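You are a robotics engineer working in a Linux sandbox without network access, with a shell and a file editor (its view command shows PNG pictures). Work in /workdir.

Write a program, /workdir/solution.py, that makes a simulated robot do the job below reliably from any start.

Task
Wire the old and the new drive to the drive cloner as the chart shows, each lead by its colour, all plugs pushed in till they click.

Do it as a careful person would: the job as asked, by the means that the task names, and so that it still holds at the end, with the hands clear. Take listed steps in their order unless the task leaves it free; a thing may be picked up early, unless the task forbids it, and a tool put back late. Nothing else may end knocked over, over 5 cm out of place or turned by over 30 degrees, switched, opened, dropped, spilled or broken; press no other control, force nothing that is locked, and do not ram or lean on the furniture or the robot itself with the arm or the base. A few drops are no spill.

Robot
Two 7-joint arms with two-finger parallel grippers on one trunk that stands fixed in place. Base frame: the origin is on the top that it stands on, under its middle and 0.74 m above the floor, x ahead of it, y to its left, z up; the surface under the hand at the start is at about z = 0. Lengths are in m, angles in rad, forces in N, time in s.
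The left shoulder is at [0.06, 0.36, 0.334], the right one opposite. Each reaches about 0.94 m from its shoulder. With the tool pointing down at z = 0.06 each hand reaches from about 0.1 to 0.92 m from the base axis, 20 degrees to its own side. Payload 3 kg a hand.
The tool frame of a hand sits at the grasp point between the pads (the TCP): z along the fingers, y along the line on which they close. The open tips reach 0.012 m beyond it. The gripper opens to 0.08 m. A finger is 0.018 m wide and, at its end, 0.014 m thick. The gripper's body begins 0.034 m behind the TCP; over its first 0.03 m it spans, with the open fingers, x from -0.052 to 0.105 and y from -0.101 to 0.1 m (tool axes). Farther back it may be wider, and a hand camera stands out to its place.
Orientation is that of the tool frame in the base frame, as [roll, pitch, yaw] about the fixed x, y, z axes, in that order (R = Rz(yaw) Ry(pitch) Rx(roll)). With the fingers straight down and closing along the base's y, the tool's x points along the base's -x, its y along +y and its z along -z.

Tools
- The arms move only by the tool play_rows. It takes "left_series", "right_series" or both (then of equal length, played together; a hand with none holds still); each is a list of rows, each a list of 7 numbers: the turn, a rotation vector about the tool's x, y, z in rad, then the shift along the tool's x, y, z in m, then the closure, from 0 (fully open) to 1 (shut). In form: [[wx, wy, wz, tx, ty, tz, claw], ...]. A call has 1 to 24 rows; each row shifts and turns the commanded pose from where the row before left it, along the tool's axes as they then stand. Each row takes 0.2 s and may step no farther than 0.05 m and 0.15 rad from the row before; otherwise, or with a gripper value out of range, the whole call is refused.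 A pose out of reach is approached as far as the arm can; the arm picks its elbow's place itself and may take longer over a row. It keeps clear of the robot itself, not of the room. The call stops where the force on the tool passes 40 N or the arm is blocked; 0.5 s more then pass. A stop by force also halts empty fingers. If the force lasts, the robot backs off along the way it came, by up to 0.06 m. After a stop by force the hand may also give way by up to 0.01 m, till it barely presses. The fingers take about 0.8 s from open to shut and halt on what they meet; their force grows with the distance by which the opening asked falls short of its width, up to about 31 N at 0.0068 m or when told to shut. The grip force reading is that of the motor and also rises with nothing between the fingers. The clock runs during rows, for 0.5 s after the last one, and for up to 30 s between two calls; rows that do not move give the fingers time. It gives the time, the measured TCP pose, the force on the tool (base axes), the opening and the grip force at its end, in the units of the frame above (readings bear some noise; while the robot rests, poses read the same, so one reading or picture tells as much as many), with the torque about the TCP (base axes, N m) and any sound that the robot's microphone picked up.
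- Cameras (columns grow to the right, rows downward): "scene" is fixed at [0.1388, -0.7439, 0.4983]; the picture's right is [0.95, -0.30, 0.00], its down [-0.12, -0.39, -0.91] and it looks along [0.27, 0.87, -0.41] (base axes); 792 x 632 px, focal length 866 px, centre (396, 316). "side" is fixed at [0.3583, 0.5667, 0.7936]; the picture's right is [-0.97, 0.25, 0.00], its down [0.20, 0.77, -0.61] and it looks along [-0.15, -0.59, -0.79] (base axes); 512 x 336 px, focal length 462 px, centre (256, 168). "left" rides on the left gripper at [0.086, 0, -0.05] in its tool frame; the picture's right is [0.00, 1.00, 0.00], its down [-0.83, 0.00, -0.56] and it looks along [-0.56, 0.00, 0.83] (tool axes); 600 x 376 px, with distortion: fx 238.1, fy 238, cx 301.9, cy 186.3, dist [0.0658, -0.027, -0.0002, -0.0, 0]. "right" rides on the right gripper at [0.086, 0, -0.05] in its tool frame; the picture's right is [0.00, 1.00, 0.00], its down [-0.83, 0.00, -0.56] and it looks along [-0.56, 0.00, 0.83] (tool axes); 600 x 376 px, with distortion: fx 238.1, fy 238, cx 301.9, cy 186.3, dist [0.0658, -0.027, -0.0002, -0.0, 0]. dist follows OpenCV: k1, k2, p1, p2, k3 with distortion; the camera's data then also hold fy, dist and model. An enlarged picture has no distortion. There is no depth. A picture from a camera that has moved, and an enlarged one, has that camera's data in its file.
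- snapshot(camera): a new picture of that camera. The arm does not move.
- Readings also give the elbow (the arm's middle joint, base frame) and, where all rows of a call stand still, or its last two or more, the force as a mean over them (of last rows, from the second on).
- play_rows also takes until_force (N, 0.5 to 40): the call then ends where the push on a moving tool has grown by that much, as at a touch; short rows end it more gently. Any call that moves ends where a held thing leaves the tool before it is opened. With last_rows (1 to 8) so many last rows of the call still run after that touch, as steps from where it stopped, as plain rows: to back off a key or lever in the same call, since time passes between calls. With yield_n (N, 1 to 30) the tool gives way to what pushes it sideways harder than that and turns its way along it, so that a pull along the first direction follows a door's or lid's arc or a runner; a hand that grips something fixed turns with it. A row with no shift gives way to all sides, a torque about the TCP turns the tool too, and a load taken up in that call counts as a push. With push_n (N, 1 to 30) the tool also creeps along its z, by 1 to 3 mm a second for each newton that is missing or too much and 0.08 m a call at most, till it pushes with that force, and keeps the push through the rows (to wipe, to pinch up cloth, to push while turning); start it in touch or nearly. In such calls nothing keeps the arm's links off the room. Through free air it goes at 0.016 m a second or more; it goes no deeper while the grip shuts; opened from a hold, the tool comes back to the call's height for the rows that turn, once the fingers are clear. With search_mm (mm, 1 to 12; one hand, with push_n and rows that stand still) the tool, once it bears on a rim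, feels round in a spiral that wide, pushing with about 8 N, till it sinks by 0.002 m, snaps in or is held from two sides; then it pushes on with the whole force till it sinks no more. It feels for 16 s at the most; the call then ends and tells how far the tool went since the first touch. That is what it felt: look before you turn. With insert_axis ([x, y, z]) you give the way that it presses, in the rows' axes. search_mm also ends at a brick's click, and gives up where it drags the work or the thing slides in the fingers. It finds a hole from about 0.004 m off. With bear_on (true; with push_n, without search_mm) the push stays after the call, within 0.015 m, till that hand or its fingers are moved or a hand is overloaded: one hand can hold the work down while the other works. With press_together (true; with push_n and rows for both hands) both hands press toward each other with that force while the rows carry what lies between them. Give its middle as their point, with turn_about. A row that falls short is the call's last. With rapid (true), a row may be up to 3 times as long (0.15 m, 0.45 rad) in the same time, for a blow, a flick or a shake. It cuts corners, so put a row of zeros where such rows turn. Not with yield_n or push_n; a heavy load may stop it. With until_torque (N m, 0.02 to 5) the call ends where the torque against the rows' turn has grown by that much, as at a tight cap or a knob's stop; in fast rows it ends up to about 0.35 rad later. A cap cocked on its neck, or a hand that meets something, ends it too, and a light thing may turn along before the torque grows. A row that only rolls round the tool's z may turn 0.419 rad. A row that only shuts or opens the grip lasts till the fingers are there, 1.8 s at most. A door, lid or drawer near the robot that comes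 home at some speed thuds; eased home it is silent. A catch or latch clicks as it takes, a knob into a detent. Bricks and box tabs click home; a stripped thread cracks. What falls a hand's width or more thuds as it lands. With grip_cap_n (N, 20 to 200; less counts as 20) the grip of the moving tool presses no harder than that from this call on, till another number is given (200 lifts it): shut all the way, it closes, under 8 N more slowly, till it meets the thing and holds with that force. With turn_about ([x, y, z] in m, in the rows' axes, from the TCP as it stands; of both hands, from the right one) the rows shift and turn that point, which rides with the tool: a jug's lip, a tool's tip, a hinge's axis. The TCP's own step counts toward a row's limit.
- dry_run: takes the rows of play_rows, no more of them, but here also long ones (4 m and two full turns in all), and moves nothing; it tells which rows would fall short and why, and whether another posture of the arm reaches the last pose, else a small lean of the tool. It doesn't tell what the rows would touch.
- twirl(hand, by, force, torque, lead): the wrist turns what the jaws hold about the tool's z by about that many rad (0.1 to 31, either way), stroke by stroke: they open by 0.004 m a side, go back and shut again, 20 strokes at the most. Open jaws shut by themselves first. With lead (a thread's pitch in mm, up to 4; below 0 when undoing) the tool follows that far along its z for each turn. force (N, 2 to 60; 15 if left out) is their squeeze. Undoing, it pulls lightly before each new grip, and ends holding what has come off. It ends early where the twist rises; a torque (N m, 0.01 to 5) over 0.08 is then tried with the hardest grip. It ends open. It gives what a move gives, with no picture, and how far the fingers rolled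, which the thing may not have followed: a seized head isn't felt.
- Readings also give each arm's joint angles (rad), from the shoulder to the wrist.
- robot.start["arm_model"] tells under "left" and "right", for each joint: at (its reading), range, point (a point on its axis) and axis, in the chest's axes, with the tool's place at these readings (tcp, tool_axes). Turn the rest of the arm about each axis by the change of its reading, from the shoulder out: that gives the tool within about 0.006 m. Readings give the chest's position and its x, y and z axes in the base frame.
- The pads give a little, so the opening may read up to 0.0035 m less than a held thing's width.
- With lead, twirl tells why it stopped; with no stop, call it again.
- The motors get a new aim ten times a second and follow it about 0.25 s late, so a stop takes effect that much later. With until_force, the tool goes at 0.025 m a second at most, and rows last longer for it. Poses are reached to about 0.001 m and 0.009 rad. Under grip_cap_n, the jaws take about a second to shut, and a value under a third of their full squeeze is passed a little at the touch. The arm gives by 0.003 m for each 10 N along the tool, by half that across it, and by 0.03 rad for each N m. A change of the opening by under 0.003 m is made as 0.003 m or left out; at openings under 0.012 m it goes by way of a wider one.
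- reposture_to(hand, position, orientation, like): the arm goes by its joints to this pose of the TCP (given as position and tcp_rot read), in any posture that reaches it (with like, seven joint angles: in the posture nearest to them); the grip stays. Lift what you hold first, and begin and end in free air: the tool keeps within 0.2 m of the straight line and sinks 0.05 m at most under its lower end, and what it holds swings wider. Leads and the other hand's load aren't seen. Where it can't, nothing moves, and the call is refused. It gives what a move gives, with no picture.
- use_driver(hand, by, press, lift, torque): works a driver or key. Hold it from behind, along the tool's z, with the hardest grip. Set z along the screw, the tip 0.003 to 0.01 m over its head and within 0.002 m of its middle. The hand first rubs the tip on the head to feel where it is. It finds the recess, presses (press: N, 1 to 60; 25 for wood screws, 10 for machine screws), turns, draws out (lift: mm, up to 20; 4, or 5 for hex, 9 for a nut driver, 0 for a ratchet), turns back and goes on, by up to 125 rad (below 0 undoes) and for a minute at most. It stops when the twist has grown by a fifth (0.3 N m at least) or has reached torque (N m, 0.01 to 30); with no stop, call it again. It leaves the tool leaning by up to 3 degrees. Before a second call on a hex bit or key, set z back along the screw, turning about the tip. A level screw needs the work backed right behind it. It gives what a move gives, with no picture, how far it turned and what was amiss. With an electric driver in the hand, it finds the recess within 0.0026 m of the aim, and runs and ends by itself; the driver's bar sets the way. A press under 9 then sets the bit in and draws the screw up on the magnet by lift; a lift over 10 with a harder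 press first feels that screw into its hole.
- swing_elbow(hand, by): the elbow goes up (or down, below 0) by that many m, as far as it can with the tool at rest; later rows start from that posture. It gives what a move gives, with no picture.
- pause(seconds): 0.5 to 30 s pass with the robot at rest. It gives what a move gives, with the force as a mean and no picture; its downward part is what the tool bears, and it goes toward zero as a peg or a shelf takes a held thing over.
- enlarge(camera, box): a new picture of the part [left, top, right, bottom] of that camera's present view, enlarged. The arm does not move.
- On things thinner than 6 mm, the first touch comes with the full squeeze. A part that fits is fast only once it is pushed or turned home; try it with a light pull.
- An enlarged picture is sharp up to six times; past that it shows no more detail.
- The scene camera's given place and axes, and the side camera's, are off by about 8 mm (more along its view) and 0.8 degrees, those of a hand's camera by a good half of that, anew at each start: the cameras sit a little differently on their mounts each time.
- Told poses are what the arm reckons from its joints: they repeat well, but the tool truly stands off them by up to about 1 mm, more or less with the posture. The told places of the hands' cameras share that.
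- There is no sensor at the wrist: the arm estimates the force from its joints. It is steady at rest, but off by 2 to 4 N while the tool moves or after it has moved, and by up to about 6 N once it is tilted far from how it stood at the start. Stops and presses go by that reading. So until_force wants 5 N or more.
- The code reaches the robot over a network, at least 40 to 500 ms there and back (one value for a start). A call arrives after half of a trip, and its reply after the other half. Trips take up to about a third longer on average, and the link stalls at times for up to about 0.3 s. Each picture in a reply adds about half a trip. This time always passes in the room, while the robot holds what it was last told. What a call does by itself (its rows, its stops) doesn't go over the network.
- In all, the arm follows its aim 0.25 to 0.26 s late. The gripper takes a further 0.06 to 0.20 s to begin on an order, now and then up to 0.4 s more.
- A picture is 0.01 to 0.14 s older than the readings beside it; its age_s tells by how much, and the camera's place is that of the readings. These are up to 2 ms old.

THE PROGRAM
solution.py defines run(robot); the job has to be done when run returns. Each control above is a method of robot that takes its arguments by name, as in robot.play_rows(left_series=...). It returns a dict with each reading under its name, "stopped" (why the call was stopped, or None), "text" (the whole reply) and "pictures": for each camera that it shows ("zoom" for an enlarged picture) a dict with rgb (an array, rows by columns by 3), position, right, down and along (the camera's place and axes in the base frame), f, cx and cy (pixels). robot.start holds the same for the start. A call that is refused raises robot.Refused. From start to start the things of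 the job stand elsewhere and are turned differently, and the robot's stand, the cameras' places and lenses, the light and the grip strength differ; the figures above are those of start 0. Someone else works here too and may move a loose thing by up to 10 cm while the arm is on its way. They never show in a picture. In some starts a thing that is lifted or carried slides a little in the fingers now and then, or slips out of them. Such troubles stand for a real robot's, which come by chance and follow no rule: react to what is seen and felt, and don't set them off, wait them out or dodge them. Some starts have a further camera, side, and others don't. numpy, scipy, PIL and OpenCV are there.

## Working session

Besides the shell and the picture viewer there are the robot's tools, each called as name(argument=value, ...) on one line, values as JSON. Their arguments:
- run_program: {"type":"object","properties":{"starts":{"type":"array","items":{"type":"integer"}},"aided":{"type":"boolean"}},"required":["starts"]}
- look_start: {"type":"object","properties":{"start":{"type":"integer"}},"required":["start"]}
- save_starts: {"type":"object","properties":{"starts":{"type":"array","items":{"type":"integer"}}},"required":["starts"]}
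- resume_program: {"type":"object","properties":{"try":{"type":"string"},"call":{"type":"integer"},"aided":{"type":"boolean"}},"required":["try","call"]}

Start 0 reads:
clock: 0.0
left_position: [0.5243, 0.1721, 0.2879]
left_tcp_rot: [3.141, 0.0, -3.142]
left_contact_force: [0.0, 0.0, -0.1]
left_ft_torque: [0.0, 0.0, 0.0]
left_width: 0.08
left_grip_force: 0.1
left_joint angles: [0.257, -0.089, 0.127, 2.293, 0.014, 0.935, 0.374]
left_elbow: [0.1091, 0.3361, 0.6561]
right_position: [0.498, -0.1834, 0.3174]
right_tcp_rot: [3.141, 0.0, 3.142]
right_contact_force: [0.0, 0.0, -0.1]
right_ft_torque: [0.01, -0.01, 0.0]
right_width: 0.08
right_grip_force: 0.1
right_joint angles: [0.262, -0.208, 0.117, 2.342, 0.028, 1.005, 0.361]
right_elbow: [0.0721, -0.3472, 0.6598]
chest position: [0.0001, 0.0003, 0.3339]
chest axes: [[1.0, 0.0, 0.0], [0.0, 1.0, 0.0], [0.0, 0.0, 1.0]]
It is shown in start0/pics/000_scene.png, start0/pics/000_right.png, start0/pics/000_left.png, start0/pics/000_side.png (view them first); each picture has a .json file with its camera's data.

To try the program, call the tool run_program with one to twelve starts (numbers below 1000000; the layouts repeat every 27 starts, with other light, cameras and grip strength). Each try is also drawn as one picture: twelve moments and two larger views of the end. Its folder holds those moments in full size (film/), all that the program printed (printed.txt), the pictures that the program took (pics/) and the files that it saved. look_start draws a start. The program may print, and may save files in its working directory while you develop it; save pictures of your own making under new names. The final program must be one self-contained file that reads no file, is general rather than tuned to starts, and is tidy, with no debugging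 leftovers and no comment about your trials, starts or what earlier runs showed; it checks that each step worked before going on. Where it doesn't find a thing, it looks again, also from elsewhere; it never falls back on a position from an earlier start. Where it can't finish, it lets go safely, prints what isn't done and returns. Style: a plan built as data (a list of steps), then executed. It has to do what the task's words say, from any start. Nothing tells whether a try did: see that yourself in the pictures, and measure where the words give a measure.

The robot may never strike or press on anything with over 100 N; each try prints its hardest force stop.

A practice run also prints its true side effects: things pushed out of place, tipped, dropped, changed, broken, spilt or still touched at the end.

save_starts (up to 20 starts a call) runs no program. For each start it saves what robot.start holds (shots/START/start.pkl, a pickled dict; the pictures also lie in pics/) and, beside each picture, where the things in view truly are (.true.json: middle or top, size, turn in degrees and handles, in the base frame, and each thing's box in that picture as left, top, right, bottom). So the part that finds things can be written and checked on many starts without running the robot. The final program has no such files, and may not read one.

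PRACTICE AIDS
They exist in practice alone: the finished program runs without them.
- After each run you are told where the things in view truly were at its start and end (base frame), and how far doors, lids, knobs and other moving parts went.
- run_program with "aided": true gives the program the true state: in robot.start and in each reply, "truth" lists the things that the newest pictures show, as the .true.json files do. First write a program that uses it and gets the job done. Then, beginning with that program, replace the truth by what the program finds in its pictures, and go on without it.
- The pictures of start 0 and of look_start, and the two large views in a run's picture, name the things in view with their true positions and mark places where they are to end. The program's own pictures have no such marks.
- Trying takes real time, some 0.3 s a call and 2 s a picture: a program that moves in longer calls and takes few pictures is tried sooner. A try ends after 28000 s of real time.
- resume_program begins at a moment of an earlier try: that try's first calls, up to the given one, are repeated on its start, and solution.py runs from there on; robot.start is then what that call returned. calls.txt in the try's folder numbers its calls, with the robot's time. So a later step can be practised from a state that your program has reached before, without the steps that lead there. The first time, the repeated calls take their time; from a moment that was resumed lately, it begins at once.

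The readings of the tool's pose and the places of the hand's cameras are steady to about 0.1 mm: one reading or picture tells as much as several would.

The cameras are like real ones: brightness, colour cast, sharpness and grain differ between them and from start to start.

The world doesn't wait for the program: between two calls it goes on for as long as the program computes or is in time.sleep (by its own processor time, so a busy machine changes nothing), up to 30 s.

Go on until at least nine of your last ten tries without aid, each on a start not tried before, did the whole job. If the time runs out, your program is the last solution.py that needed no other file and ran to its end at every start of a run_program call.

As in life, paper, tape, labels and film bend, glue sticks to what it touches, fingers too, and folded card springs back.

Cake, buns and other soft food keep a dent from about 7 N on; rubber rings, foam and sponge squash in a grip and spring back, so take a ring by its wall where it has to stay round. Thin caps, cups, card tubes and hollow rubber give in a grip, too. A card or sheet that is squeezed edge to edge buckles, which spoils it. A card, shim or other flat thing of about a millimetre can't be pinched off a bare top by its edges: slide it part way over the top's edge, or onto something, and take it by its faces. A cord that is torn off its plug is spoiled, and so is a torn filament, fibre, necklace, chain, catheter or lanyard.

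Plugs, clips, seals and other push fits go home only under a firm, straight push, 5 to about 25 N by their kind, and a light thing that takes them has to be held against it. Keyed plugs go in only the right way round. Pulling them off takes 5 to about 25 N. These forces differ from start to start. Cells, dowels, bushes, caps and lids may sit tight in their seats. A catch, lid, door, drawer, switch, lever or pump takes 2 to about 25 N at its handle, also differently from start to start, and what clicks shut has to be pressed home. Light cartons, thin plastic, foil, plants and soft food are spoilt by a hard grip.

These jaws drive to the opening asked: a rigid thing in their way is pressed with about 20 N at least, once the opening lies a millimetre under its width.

```bash
cd /workdir; ls -laR . | head -60; cat start0/pics/*.json | head -150; nproc; python3 -V
```

```text
.:
total 16
drwxr-xr-x  4 agent agent 4096 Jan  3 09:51 .
drwxr-xr-x 22 root  root  4096 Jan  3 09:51 ..
drwxr-xr-x  2 agent agent 4096 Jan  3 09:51 pics
drwxr-xr-x  3 agent agent 4096 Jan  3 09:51 start0

./pics:
total 8
drwxr-xr-x 2 agent agent 4096 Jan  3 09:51 .
drwxr-xr-x 4 agent agent 4096 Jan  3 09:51 ..

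./start0:
total 12
drwxr-xr-x 3 agent agent 4096 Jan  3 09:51 .
drwxr-xr-x 4 agent agent 4096 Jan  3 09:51 ..
drwxr-xr-x 2 agent agent 4096 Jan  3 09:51 pics

./start0/pics:
total 1588
drwxr-xr-x 2 agent agent   4096 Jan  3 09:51 .
drwxr-xr-x 3 agent agent   4096 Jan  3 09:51 ..
-rw-r--r-- 1 agent agent    270 Jan  1  1970 000_left.json
-rw-r--r-- 1 agent agent 255060 Jan  1  1970 000_left.png
-rw-r--r-- 1 agent agent    274 Jan  1  1970 000_right.json
-rw-r--r-- 1 agent agent 288925 Jan  1  1970 000_right.png
-rw-r--r-- 1 agent agent    199 Jan  1  1970 000_scene.json
-rw-r--r-- 1 agent agent 756413 Jan  1  1970 000_scene.png
-rw-r--r-- 1 agent agent    198 Jan  1  1970 000_side.json
-rw-r--r-- 1 agent agent 290937 Jan  1  1970 000_side.png
{"position": [0.4374, 0.1724, 0.3398], "right": [0.0006, 1.0, -0.0006], "down": [0.827, -0.0002, 0.5622], "along": [0.5622, -0.0008, -0.827], "f": 238.1, "cx": 301.9, "cy": 186.3, "fy": 238.0, "dist": [0.0658, -0.027, -0.0002, -0.0, 0], "model": "radial", "age_s": 0.11}{"position": [0.4113, -0.1839, 0.3661], "right": [-0.0003, 1.0, -0.0004], "down": [0.8266, 0.0005, 0.5627], "along": [0.5627, -0.0003, -0.8266], "f": 238.1, "cx": 301.9, "cy": 186.3, "fy": 238.0, "dist": [0.0658, -0.027, -0.0002, -0.0, 0], "model": "radial", "age_s": 0.091}{"position": [0.1388, -0.7439, 0.4983], "right": [0.9541, -0.2995, 0.0], "down": [-0.1235, -0.3934, -0.9111], "along": [0.2729, 0.8692, -0.4123], "f": 866.0, "cx": 396.0, "cy": 316.0, "age_s": 0.105}{"position": [0.3583, 0.5667, 0.7936], "right": [-0.9673, 0.2535, 0.0], "down": [0.2007, 0.7661, -0.6106], "along": [-0.1548, -0.5906, -0.7919], "f": 461.6, "cx": 256.0, "cy": 168.0, "age_s": 0.119}2
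Python 3.13.15
```

View /workdir/start0/pics/000_scene.png

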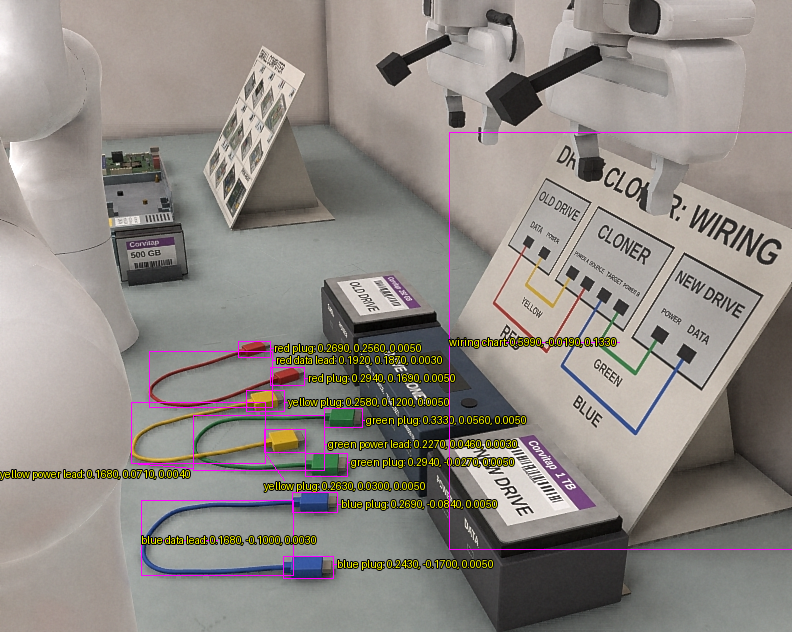

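View /workdir/start0/pics/000_right.png

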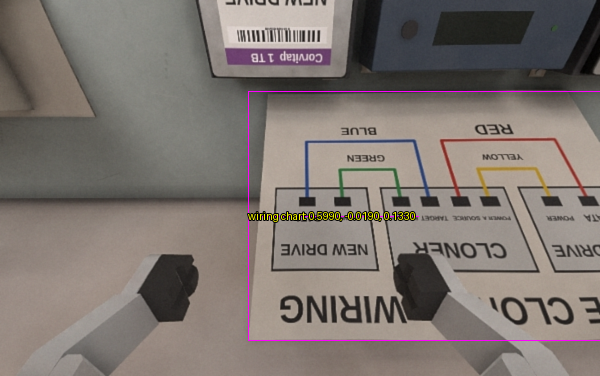

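View /workdir/start0/pics/000_left.png

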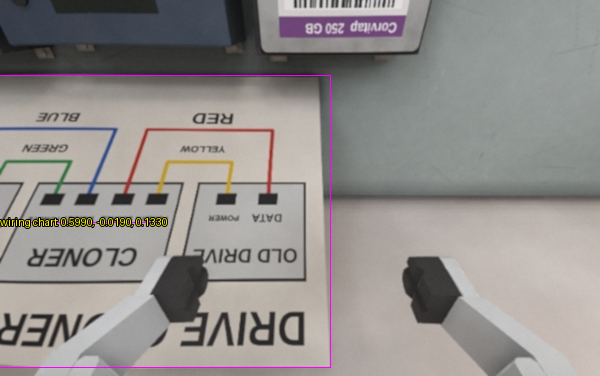

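View /workdir/start0/pics/000_side.png

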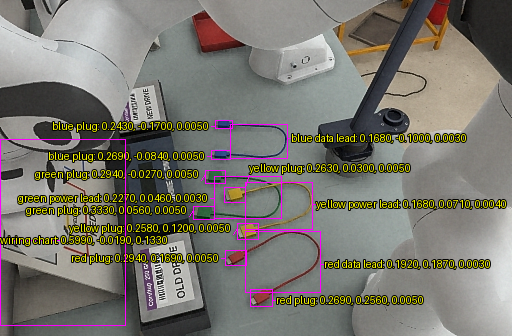

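save_starts(starts=[0,1,2,3,4,5,6,7,8,9,10,11,12,13])

```text
shots/0: start.pkl, pics/000_scene.true.json, pics/000_right.true.json, pics/000_left.true.json, pics/000_side.true.json
shots/1: start.pkl, pics/000_scene.true.json, pics/000_right.true.json, pics/000_left.true.json, pics/000_side.true.json
shots/2: start.pkl, pics/000_scene.true.json, pics/000_right.true.json, pics/000_left.true.json, pics/000_side.true.json
shots/3: start.pkl, pics/000_scene.true.json, pics/000_right.true.json, pics/000_left.true.json, pics/000_side.true.json
shots/4: start.pkl, pics/000_scene.true.json, pics/000_right.true.json, pics/000_left.true.json, pics/000_side.true.json
shots/5: start.pkl, pics/000_scene.true.json, pics/000_right.true.json, pics/000_left.true.json, pics/000_side.true.json
shots/6: start.pkl, pics/000_scene.true.json, pics/000_right.true.json, pics/000_left.true.json, pics/000_side.true.json
shots/7: start.pkl, pics/000_scene.true.json, pics/000_right.true.json, pics/000_left.true.json, pics/000_side.true.json
shots/8: start.pkl, pics/000_scene.true.json, pics/000_right.true.json, pics/000_left.true.json, pics/000_side.true.json
shots/9: start.pkl, pics/000_scene.true.json, pics/000_right.true.json, pics/000_left.true.json, pics/000_side.true.json
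shots/10: start.pkl, pics/000_scene.true.json, pics/000_right.true.json, pics/000_left.true.json, pics/000_side.true.json
shots/11: start.pkl, pics/000_scene.true.json, pics/000_right.true.json, pics/000_left.true.json, pics/000_side.true.json
shots/12: start.pkl, pics/000_scene.true.json, pics/000_right.true.json, pics/000_left.true.json, pics/000_side.true.json
shots/13: start.pkl, pics/000_scene.true.json, pics/000_right.true.json, pics/000_left.true.json, pics/000_side.true.json
```

```bash
cd /workdir; ls shots/*/pics | head -40; cat shots/0/pics/000_scene.true.json; echo; python3 -c "
import pickle
d=pickle.load(open('shots/0/start.pkl','rb'))
for k,v in d.items():
    if k=='pictures':
        for c,p in v.items(): print(c,{a:(b if a!='rgb' else b.shape) for a,b in p.items()})
    else: print(k,repr(v))
"; pip list 2>/dev/null
```

```text
shots/0/pics:
000_left.json
000_left.png
000_left.true.json
000_right.json
000_right.png
000_right.true.json
000_scene.json
000_scene.png
000_scene.true.json
000_side.json
000_side.png
000_side.true.json

shots/1/pics:
000_left.json
000_left.png
000_left.true.json
000_right.json
000_right.png
000_right.true.json
000_scene.json
000_scene.png
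000_scene.true.json
000_side.json
000_side.png
000_side.true.json

shots/10/pics:
000_left.json
000_left.png
000_left.true.json
000_right.json
000_right.png
000_right.true.json
000_scene.json
000_scene.png
000_scene.true.json
000_side.json
000_side.png
{"time_s": 0.0, "things": [{"name": "yellow power lead", "centre": [0.168, 0.071, 0.004], "corners": [[0.12, 0.096, 0.002], [0.122, 0.041, 0.005], [0.242, 0.029, 0.006], [0.238, 0.119, 0.005]], "top_z": 0.006, "box": [131, 402, 265, 463]}, {"name": "yellow plug", "centre": [0.258, 0.12, 0.005], "size": [0.025, 0.01, 0.041], "yaw": -87.0, "tilt": 90, "foot_top_z": [0.0, 0.01], "box": [246, 390, 284, 411]}, {"name": "yellow plug", "centre": [0.263, 0.03, 0.005], "size": [0.025, 0.01, 0.041], "yaw": -88.0, "tilt": 89, "foot_top_z": [0.0, 0.011], "box": [264, 429, 305, 452]}, {"name": "red data lead", "centre": [0.192, 0.187, 0.003], "corners": [[0.141, 0.205, 0.002], [0.157, 0.151, 0.002], [0.274, 0.164, 0.005], [0.249, 0.25, 0.005]], "top_z": 0.005, "box": [149, 351, 272, 407]}, {"name": "red plug", "centre": [0.269, 0.256, 0.005], "size": [0.017, 0.01, 0.041], "yaw": -74.0, "tilt": 90, "foot_top_z": [0.0, 0.01], "box": [238, 341, 270, 357]}, {"name": "red plug", "centre": [0.294, 0.169, 0.005], "size": [0.017, 0.01, 0.041], "yaw": -74.0, "tilt": 90, "foot_top_z": [0.0, 0.01], "box": [270, 367, 304, 385]}, {"name": "blue data lead", "centre": [0.168, -0.1, 0.003], "corners": [[0.118, -0.122, 0.002], [0.224, -0.164, 0.005], [0.25, -0.078, 0.005], [0.144, -0.054, 0.002]], "top_z": 0.005, "box": [141, 500, 293, 575]}, {"name": "blue plug", "centre": [0.269, -0.084, 0.005], "size": [0.017, 0.01, 0.041], "yaw": -107.0, "tilt": 90, "foot_top_z": [0.0, 0.01], "box": [292, 492, 337, 512]}, {"name": "blue plug", "centre": [0.243, -0.17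, 0.005], "size": [0.017, 0.01, 0.041], "yaw": -107.0, "tilt": 90, "foot_top_z": [0.0, 0.01], "box": [283, 556, 333, 578]}, {"name": "green power lead", "centre": [0.227, 0.046, 0.003], "corners": [[0.176, 0.03, 0.002], [0.274, -0.021, 0.005], [0.314, 0.063, 0.005], [0.199, 0.092, 0.002]], "top_z": 0.005, "box": [193, 415, 324, 470]}, {"name": "green plug", "centre": [0.333, 0.056, 0.005], "size": [0.025, 0.01, 0.041], "yaw": -111.0, "tilt": 90, "foot_top_z": [0.0, 0.01], "box": [324, 408, 362, 427]}, {"name": "green plug", "centre": [0.294, -0.027, 0.005], "size": [0.025, 0.01, 0.041], "yaw": -107.0, "tilt": 90, "foot_top_z": [0.0, 0.01], "box": [305, 453, 347, 476]}, {"name": "wiring chart", "centre": [0.599, -0.019, 0.133], "size": [0.42, 0.193, 0.265], "yaw": -90.0, "tilt": 0, "foot_top_z": [0.0, 0.265], "box": [449, 132, 792, 549]}]}
stopped None
text 'clock: 0.0\nleft_position: [0.5243, 0.1721, 0.2879]\nleft_tcp_rot: [3.141, 0.0, -3.142]\nleft_contact_force: [0.0, 0.0, -0.1]\nleft_ft_torque: [0.0, 0.0, 0.0]\nleft_width: 0.08\nleft_grip_force: 0.1\nleft_joint angles: [0.257, -0.089, 0.127, 2.293, 0.014, 0.935, 0.374]\nleft_elbow: [0.1091, 0.3361, 0.6561]\nright_position: [0.498, -0.1834, 0.3174]\nright_tcp_rot: [3.141, 0.0, 3.142]\nright_contact_force: [0.0, 0.0, -0.1]\nright_ft_torque: [0.01, -0.01, 0.0]\nright_width: 0.08\nright_grip_force: 0.1\nright_joint angles: [0.262, -0.208, 0.117, 2.342, 0.028, 1.005, 0.361]\nright_elbow: [0.0721, -0.3472, 0.6598]\nchest position: [0.0001, 0.0003, 0.3339]\nchest axes: [[1.0, 0.0, 0.0], [0.0, 1.0, 0.0], [0.0, 0.0, 1.0]]'
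clock 0.0
left_position [0.5243, 0.1721, 0.2879]
left_tcp_rot [3.141, 0.0, -3.142]
left_contact_force [0.0, 0.0, -0.1]
left_ft_torque [0.0, 0.0, 0.0]
left_width 0.08
left_grip_force 0.1
left_joint angles [0.257, -0.089, 0.127, 2.293, 0.014, 0.935, 0.374]
left_elbow [0.1091, 0.3361, 0.6561]
right_position [0.498, -0.1834, 0.3174]
right_tcp_rot [3.141, 0.0, 3.142]
right_contact_force [0.0, 0.0, -0.1]
right_ft_torque [0.01, -0.01, 0.0]
right_width 0.08
right_grip_force 0.1
right_joint angles [0.262, -0.208, 0.117, 2.342, 0.028, 1.005, 0.361]
right_elbow [0.0721, -0.3472, 0.6598]
chest position [0.0001, 0.0003, 0.3339]
chest axes [[1.0, 0.0, 0.0], [0.0, 1.0, 0.0], [0.0, 0.0, 1.0]]
scene {'position': array([ 0.1388, -0.7439,  0.4983]), 'right': array([ 0.9541, -0.2995,  0.    ]), 'down': array([-0.1235, -0.3934, -0.9111]), 'along': array([ 0.2729,  0.8692, -0.4123]), 'f': 866.0, 'cx': 396.0, 'cy': 316.0, 'age_s': 0.105, 'rgb': (632, 792, 3)}
right {'position': array([ 0.4113, -0.1839,  0.3661]), 'right': array([-3.e-04,  1.e+00, -4.e-04]), 'down': array([8.266e-01, 5.000e-04, 5.627e-01]), 'along': array([ 5.627e-01, -3.000e-04, -8.266e-01]), 'f': 238.1, 'cx': 301.9, 'cy': 186.3, 'fy': 238.0, 'dist': array([ 0.0658, -0.027 , -0.0002, -0.    ,  0.    ]), 'model': 'radial', 'age_s': 0.091, 'rgb': (376, 600, 3)}
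left {'position': array([0.4374, 0.1724, 0.3398]), 'right': array([ 6.e-04,  1.e+00, -6.e-04]), 'down': array([ 8.270e-01, -2.000e-04,  5.622e-01]), 'along': array([ 5.622e-01, -8.000e-04, -8.270e-01]), 'f': 238.1, 'cx': 301.9, 'cy': 186.3, 'fy': 238.0, 'dist': array([ 0.0658, -0.027 , -0.0002, -0.    ,  0.    ]), 'model': 'radial', 'age_s': 0.11, 'rgb': (376, 600, 3)}
side {'position': array([0.3583, 0.5667, 0.7936]), 'right': array([-0.9673,  0.2535,  0.    ]), 'down': array([ 0.2007,  0.7661, -0.6106]), 'along': array([-0.1548, -0.5906, -0.7919]), 'f': 461.6, 'cx': 256.0, 'cy': 168.0, 'age_s': 0.119, 'rgb': (336, 512, 3)}
arm_model {'left': {'at': [0.25604, -0.08849, 0.12671, 2.29284, 0.01414, 0.93637, 0.3735], 'range': [[-2.86234, 2.86234], [-1.72788, 1.72788], [-2.86234, 2.86234], [0.10472, 3.03687], [-2.86234, 2.86234], [-0.57596, 3.12414], [-3.64774, 2.07694]], 'point': [[0.06, 0.36, 0.0], [0.06, 0.36, 0.0], [0.033, 0.3671, 0.3148], [0.1092, 0.3363, 0.322], [0.4422, 0.2044, 0.1609], [0.4422, 0.2044, 0.1609], [0.5242, 0.1722, 0.0539]], 'axis': [[0.0, 0.0, -1.0], [0.2533, 0.9674, 0.0], [0.0855, -0.0224, -0.9961], [0.373, 0.9278, 0.0112], [-0.7498, 0.2943, 0.5926], [0.3652, 0.9309, -0.0002], [-0.0001, 0.0003, 1.0]], 'slides': [False, False, False, False, False, False, False], 'tcp': [0.5242, 0.1722, -0.0461], 'tool_axes': [[-1.0, 0.0003, -0.0001], [0.0003, 1.0, -0.0003], [0.0001, -0.0003, -1.0]]}, 'right': {'at': [0.26215, -0.20839, 0.11659, 2.34241, 0.0281, 1.00601, 0.36041], 'range': [[-2.86234, 2.86234], [-1.72788, 1.72788], [-2.86234, 2.86234], [0.10472, 3.03687], [-2.86234, 2.86234], [-0.57596, 3.12414], [-3.64774, 2.07694]], 'point': [[0.06, -0.36, 0.0], [0.06, -0.36, 0.0], [-0.0031, -0.3769, 0.3092], [0.0718, -0.3469, 0.3262], [0.4158, -0.2145, 0.1904], [0.4158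, -0.2145, 0.1904], [0.4981, -0.1834, 0.0834]], 'axis': [[0.0, 0.0, 1.0], [-0.2592, 0.9658, 0.0], [-0.1998, -0.0536, 0.9784], [-0.3673, 0.9298, -0.0241], [0.7904, 0.2984, -0.535], [-0.3534, 0.9355, -0.0003], [0.0003, -0.0002, -1.0]], 'slides': [False, False, False, False, False, False, False], 'tcp': [0.4982, -0.1835, -0.0166], 'tool_axes': [[-1.0, -0.0008, -0.0003], [-0.0008, 1.0, -0.0002], [0.0003, -0.0002, -1.0]]}}
```

```bash
cd /workdir; mkdir -p dev; cat > dev/mont.py <<'E'
import sys, numpy as np
from PIL import Image, ImageDraw
def mont(paths,out,cols=3,w=None,labels=None):
    ims=[Image.open(p).convert('RGB') if isinstance(p,str) else Image.fromarray(p) for p in paths]
    if w: ims=[i.resize((w,int(i.height*w/i.width)),Image.LANCZOS) for i in ims]
    W=max(i.width for i in ims);H=max(i.height for i in ims)
    rows=(len(ims)+cols-1)//cols
    M=Image.new('RGB',(W*cols,H*rows))
    d=ImageDraw.Draw(M)
    for k,i in enumerate(ims):
        M.paste(i,((k%cols)*W,(k//cols)*H))
        l=labels[k] if labels else (paths[k] if isinstance(paths[k],str) else str(k))
        d.text(((k%cols)*W+3,(k//cols)*H+3),l[-40:],fill=(255,255,0))
    M.save(out)
if __name__=='__main__':
    mont(sys.argv[4:],sys.argv[1],int(sys.argv[2]),int(sys.argv[3]) or None)
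E
python3 dev/mont.py dev/m1.png 3 660 shots/{1,2,3,4,5,6}/pics/000_scene.png; python3 dev/mont.py dev/m2.png 3 660 shots/{7,8,9,10,11,12}/pics/000_scene.png; python3 -c "import cv2,scipy,numpy;print(cv2.__version__,scipy.__version__,numpy.__version__)"; ls shots/*/pics/000_side.png
```

```text
4.12.0 1.16.1 2.3.5
shots/0/pics/000_side.png
shots/1/pics/000_side.png
shots/10/pics/000_side.png
shots/11/pics/000_side.png
shots/12/pics/000_side.png
shots/13/pics/000_side.png
shots/2/pics/000_side.png
shots/3/pics/000_side.png
shots/4/pics/000_side.png
shots/5/pics/000_side.png
shots/6/pics/000_side.png
shots/7/pics/000_side.png
shots/8/pics/000_side.png
shots/9/pics/000_side.png
```

View /workdir/dev/m1.png

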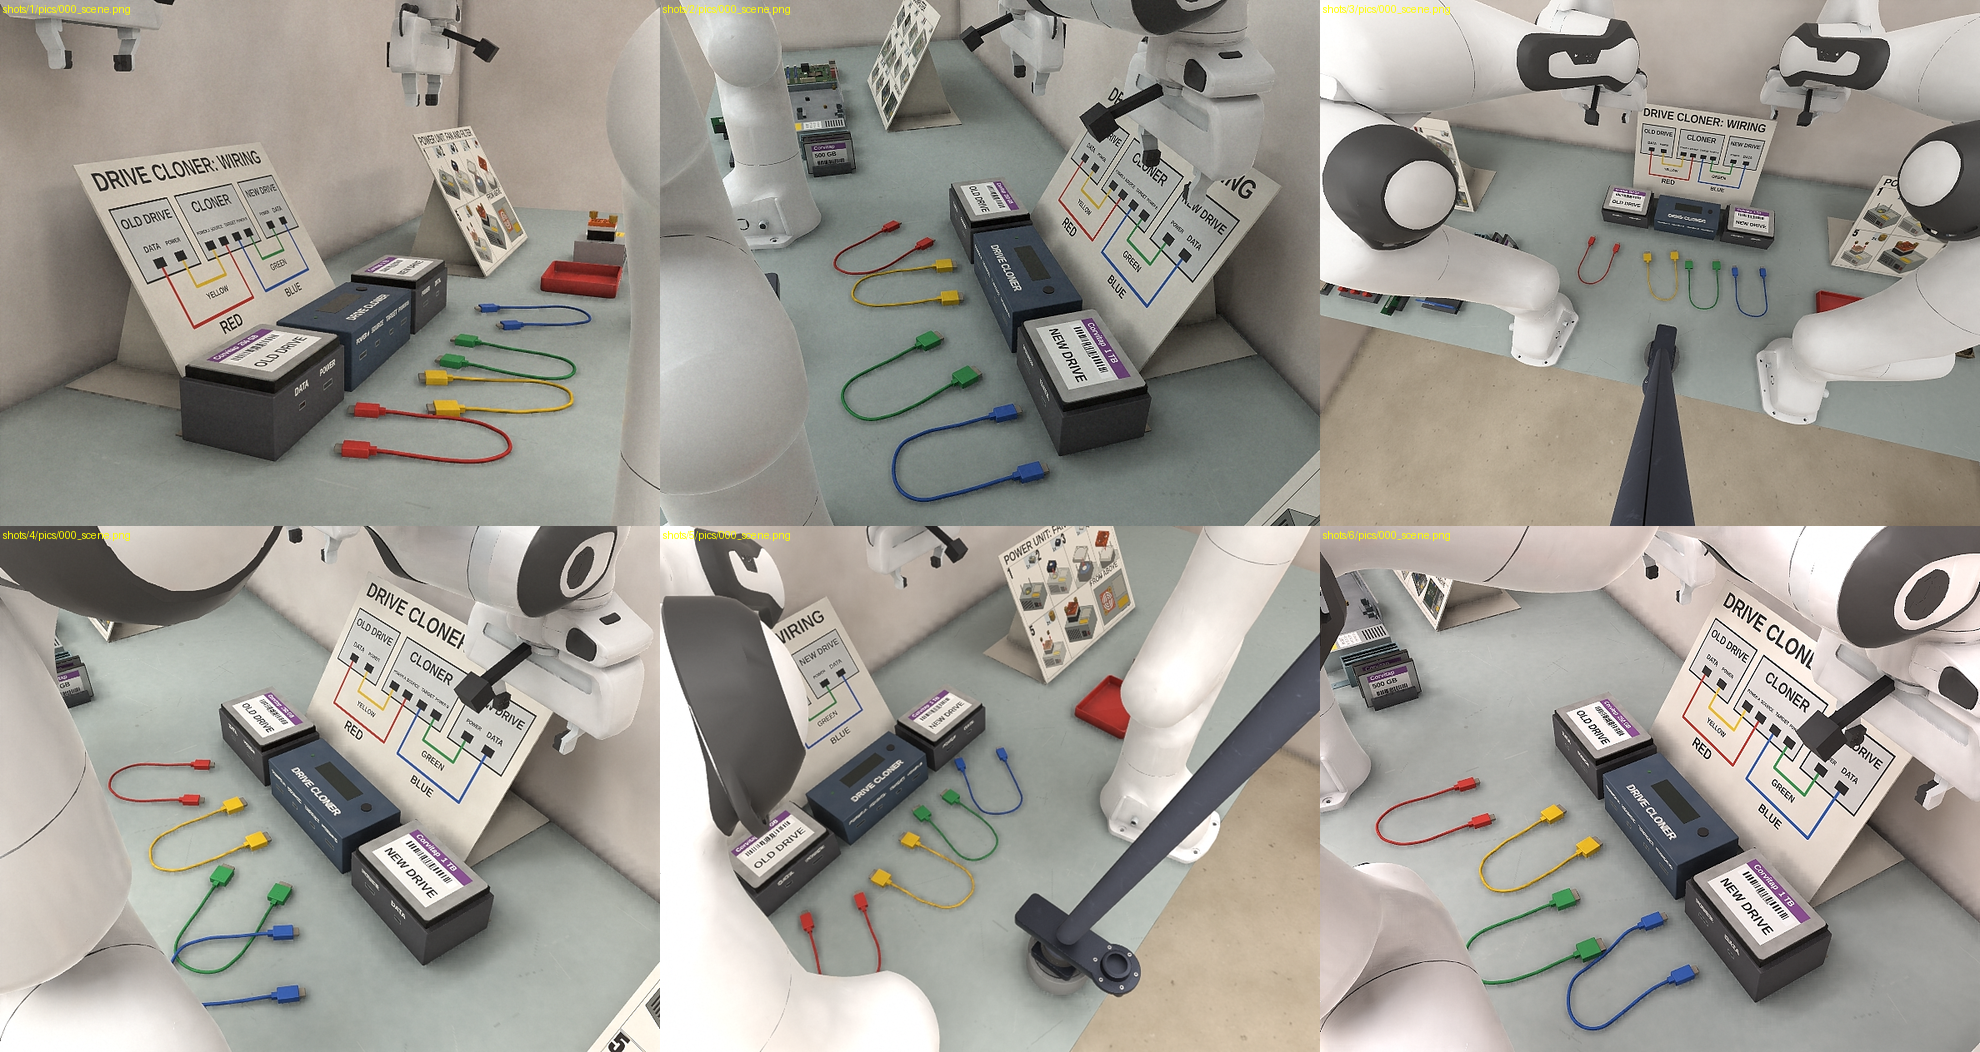

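View /workdir/dev/m2.png

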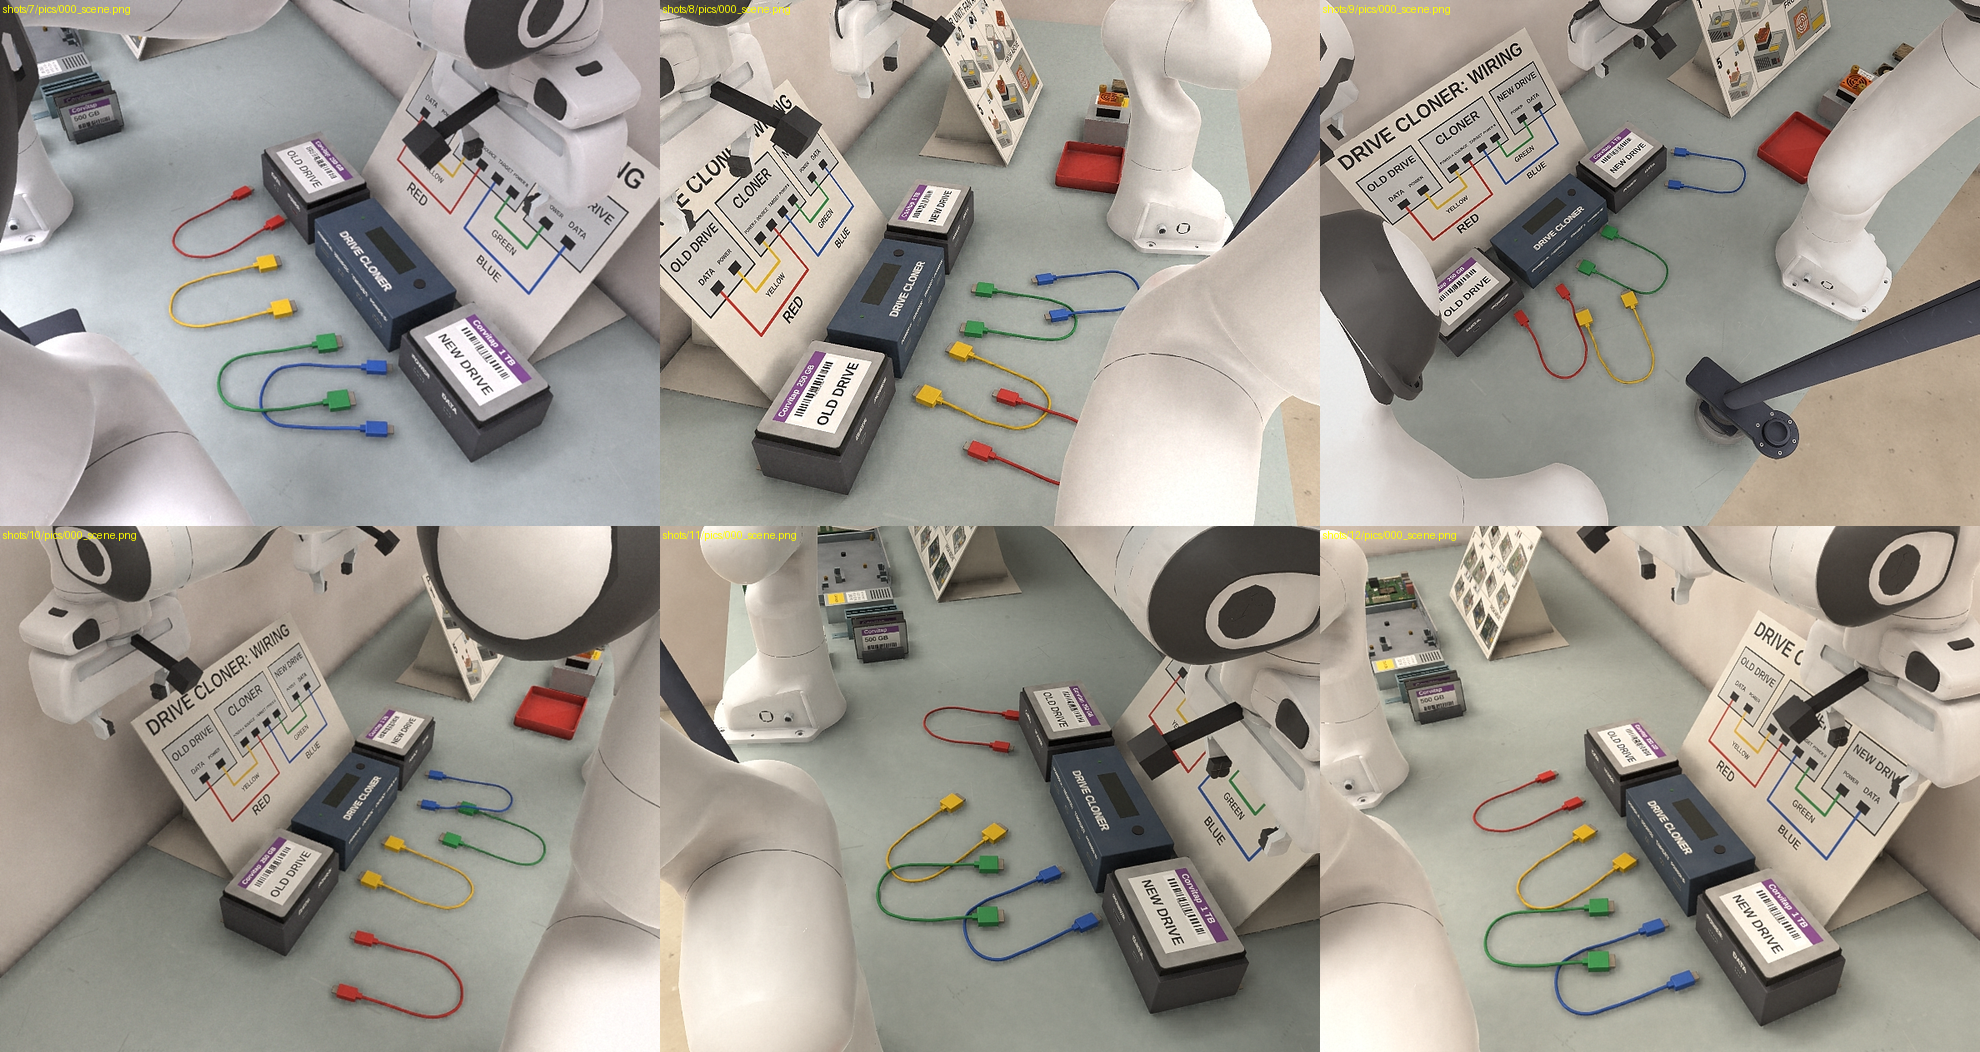

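save_starts(starts=[14,15,16,17,18,19,20,21,22,23,24,25,26])

```text
shots/14: start.pkl, pics/000_scene.true.json, pics/000_right.true.json, pics/000_left.true.json, pics/000_side.true.json
shots/15: start.pkl, pics/000_scene.true.json, pics/000_right.true.json, pics/000_left.true.json, pics/000_side.true.json
shots/16: start.pkl, pics/000_scene.true.json, pics/000_right.true.json, pics/000_left.true.json, pics/000_side.true.json
shots/17: start.pkl, pics/000_scene.true.json, pics/000_right.true.json, pics/000_left.true.json, pics/000_side.true.json
shots/18: start.pkl, pics/000_scene.true.json, pics/000_right.true.json, pics/000_left.true.json, pics/000_side.true.json
shots/19: start.pkl, pics/000_scene.true.json, pics/000_right.true.json, pics/000_left.true.json, pics/000_side.true.json
shots/20: start.pkl, pics/000_scene.true.json, pics/000_right.true.json, pics/000_left.true.json, pics/000_side.true.json
shots/21: start.pkl, pics/000_scene.true.json, pics/000_right.true.json, pics/000_left.true.json, pics/000_side.true.json
shots/22: start.pkl, pics/000_scene.true.json, pics/000_right.true.json, pics/000_left.true.json, pics/000_side.true.json
shots/23: start.pkl, pics/000_scene.true.json, pics/000_right.true.json, pics/000_left.true.json, pics/000_side.true.json
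shots/24: start.pkl, pics/000_scene.true.json, pics/000_right.true.json, pics/000_left.true.json, pics/000_side.true.json
shots/25: start.pkl, pics/000_scene.true.json, pics/000_right.true.json, pics/000_left.true.json, pics/000_side.true.json
shots/26: start.pkl, pics/000_scene.true.json, pics/000_right.true.json, pics/000_left.true.json, pics/000_side.true.json
```

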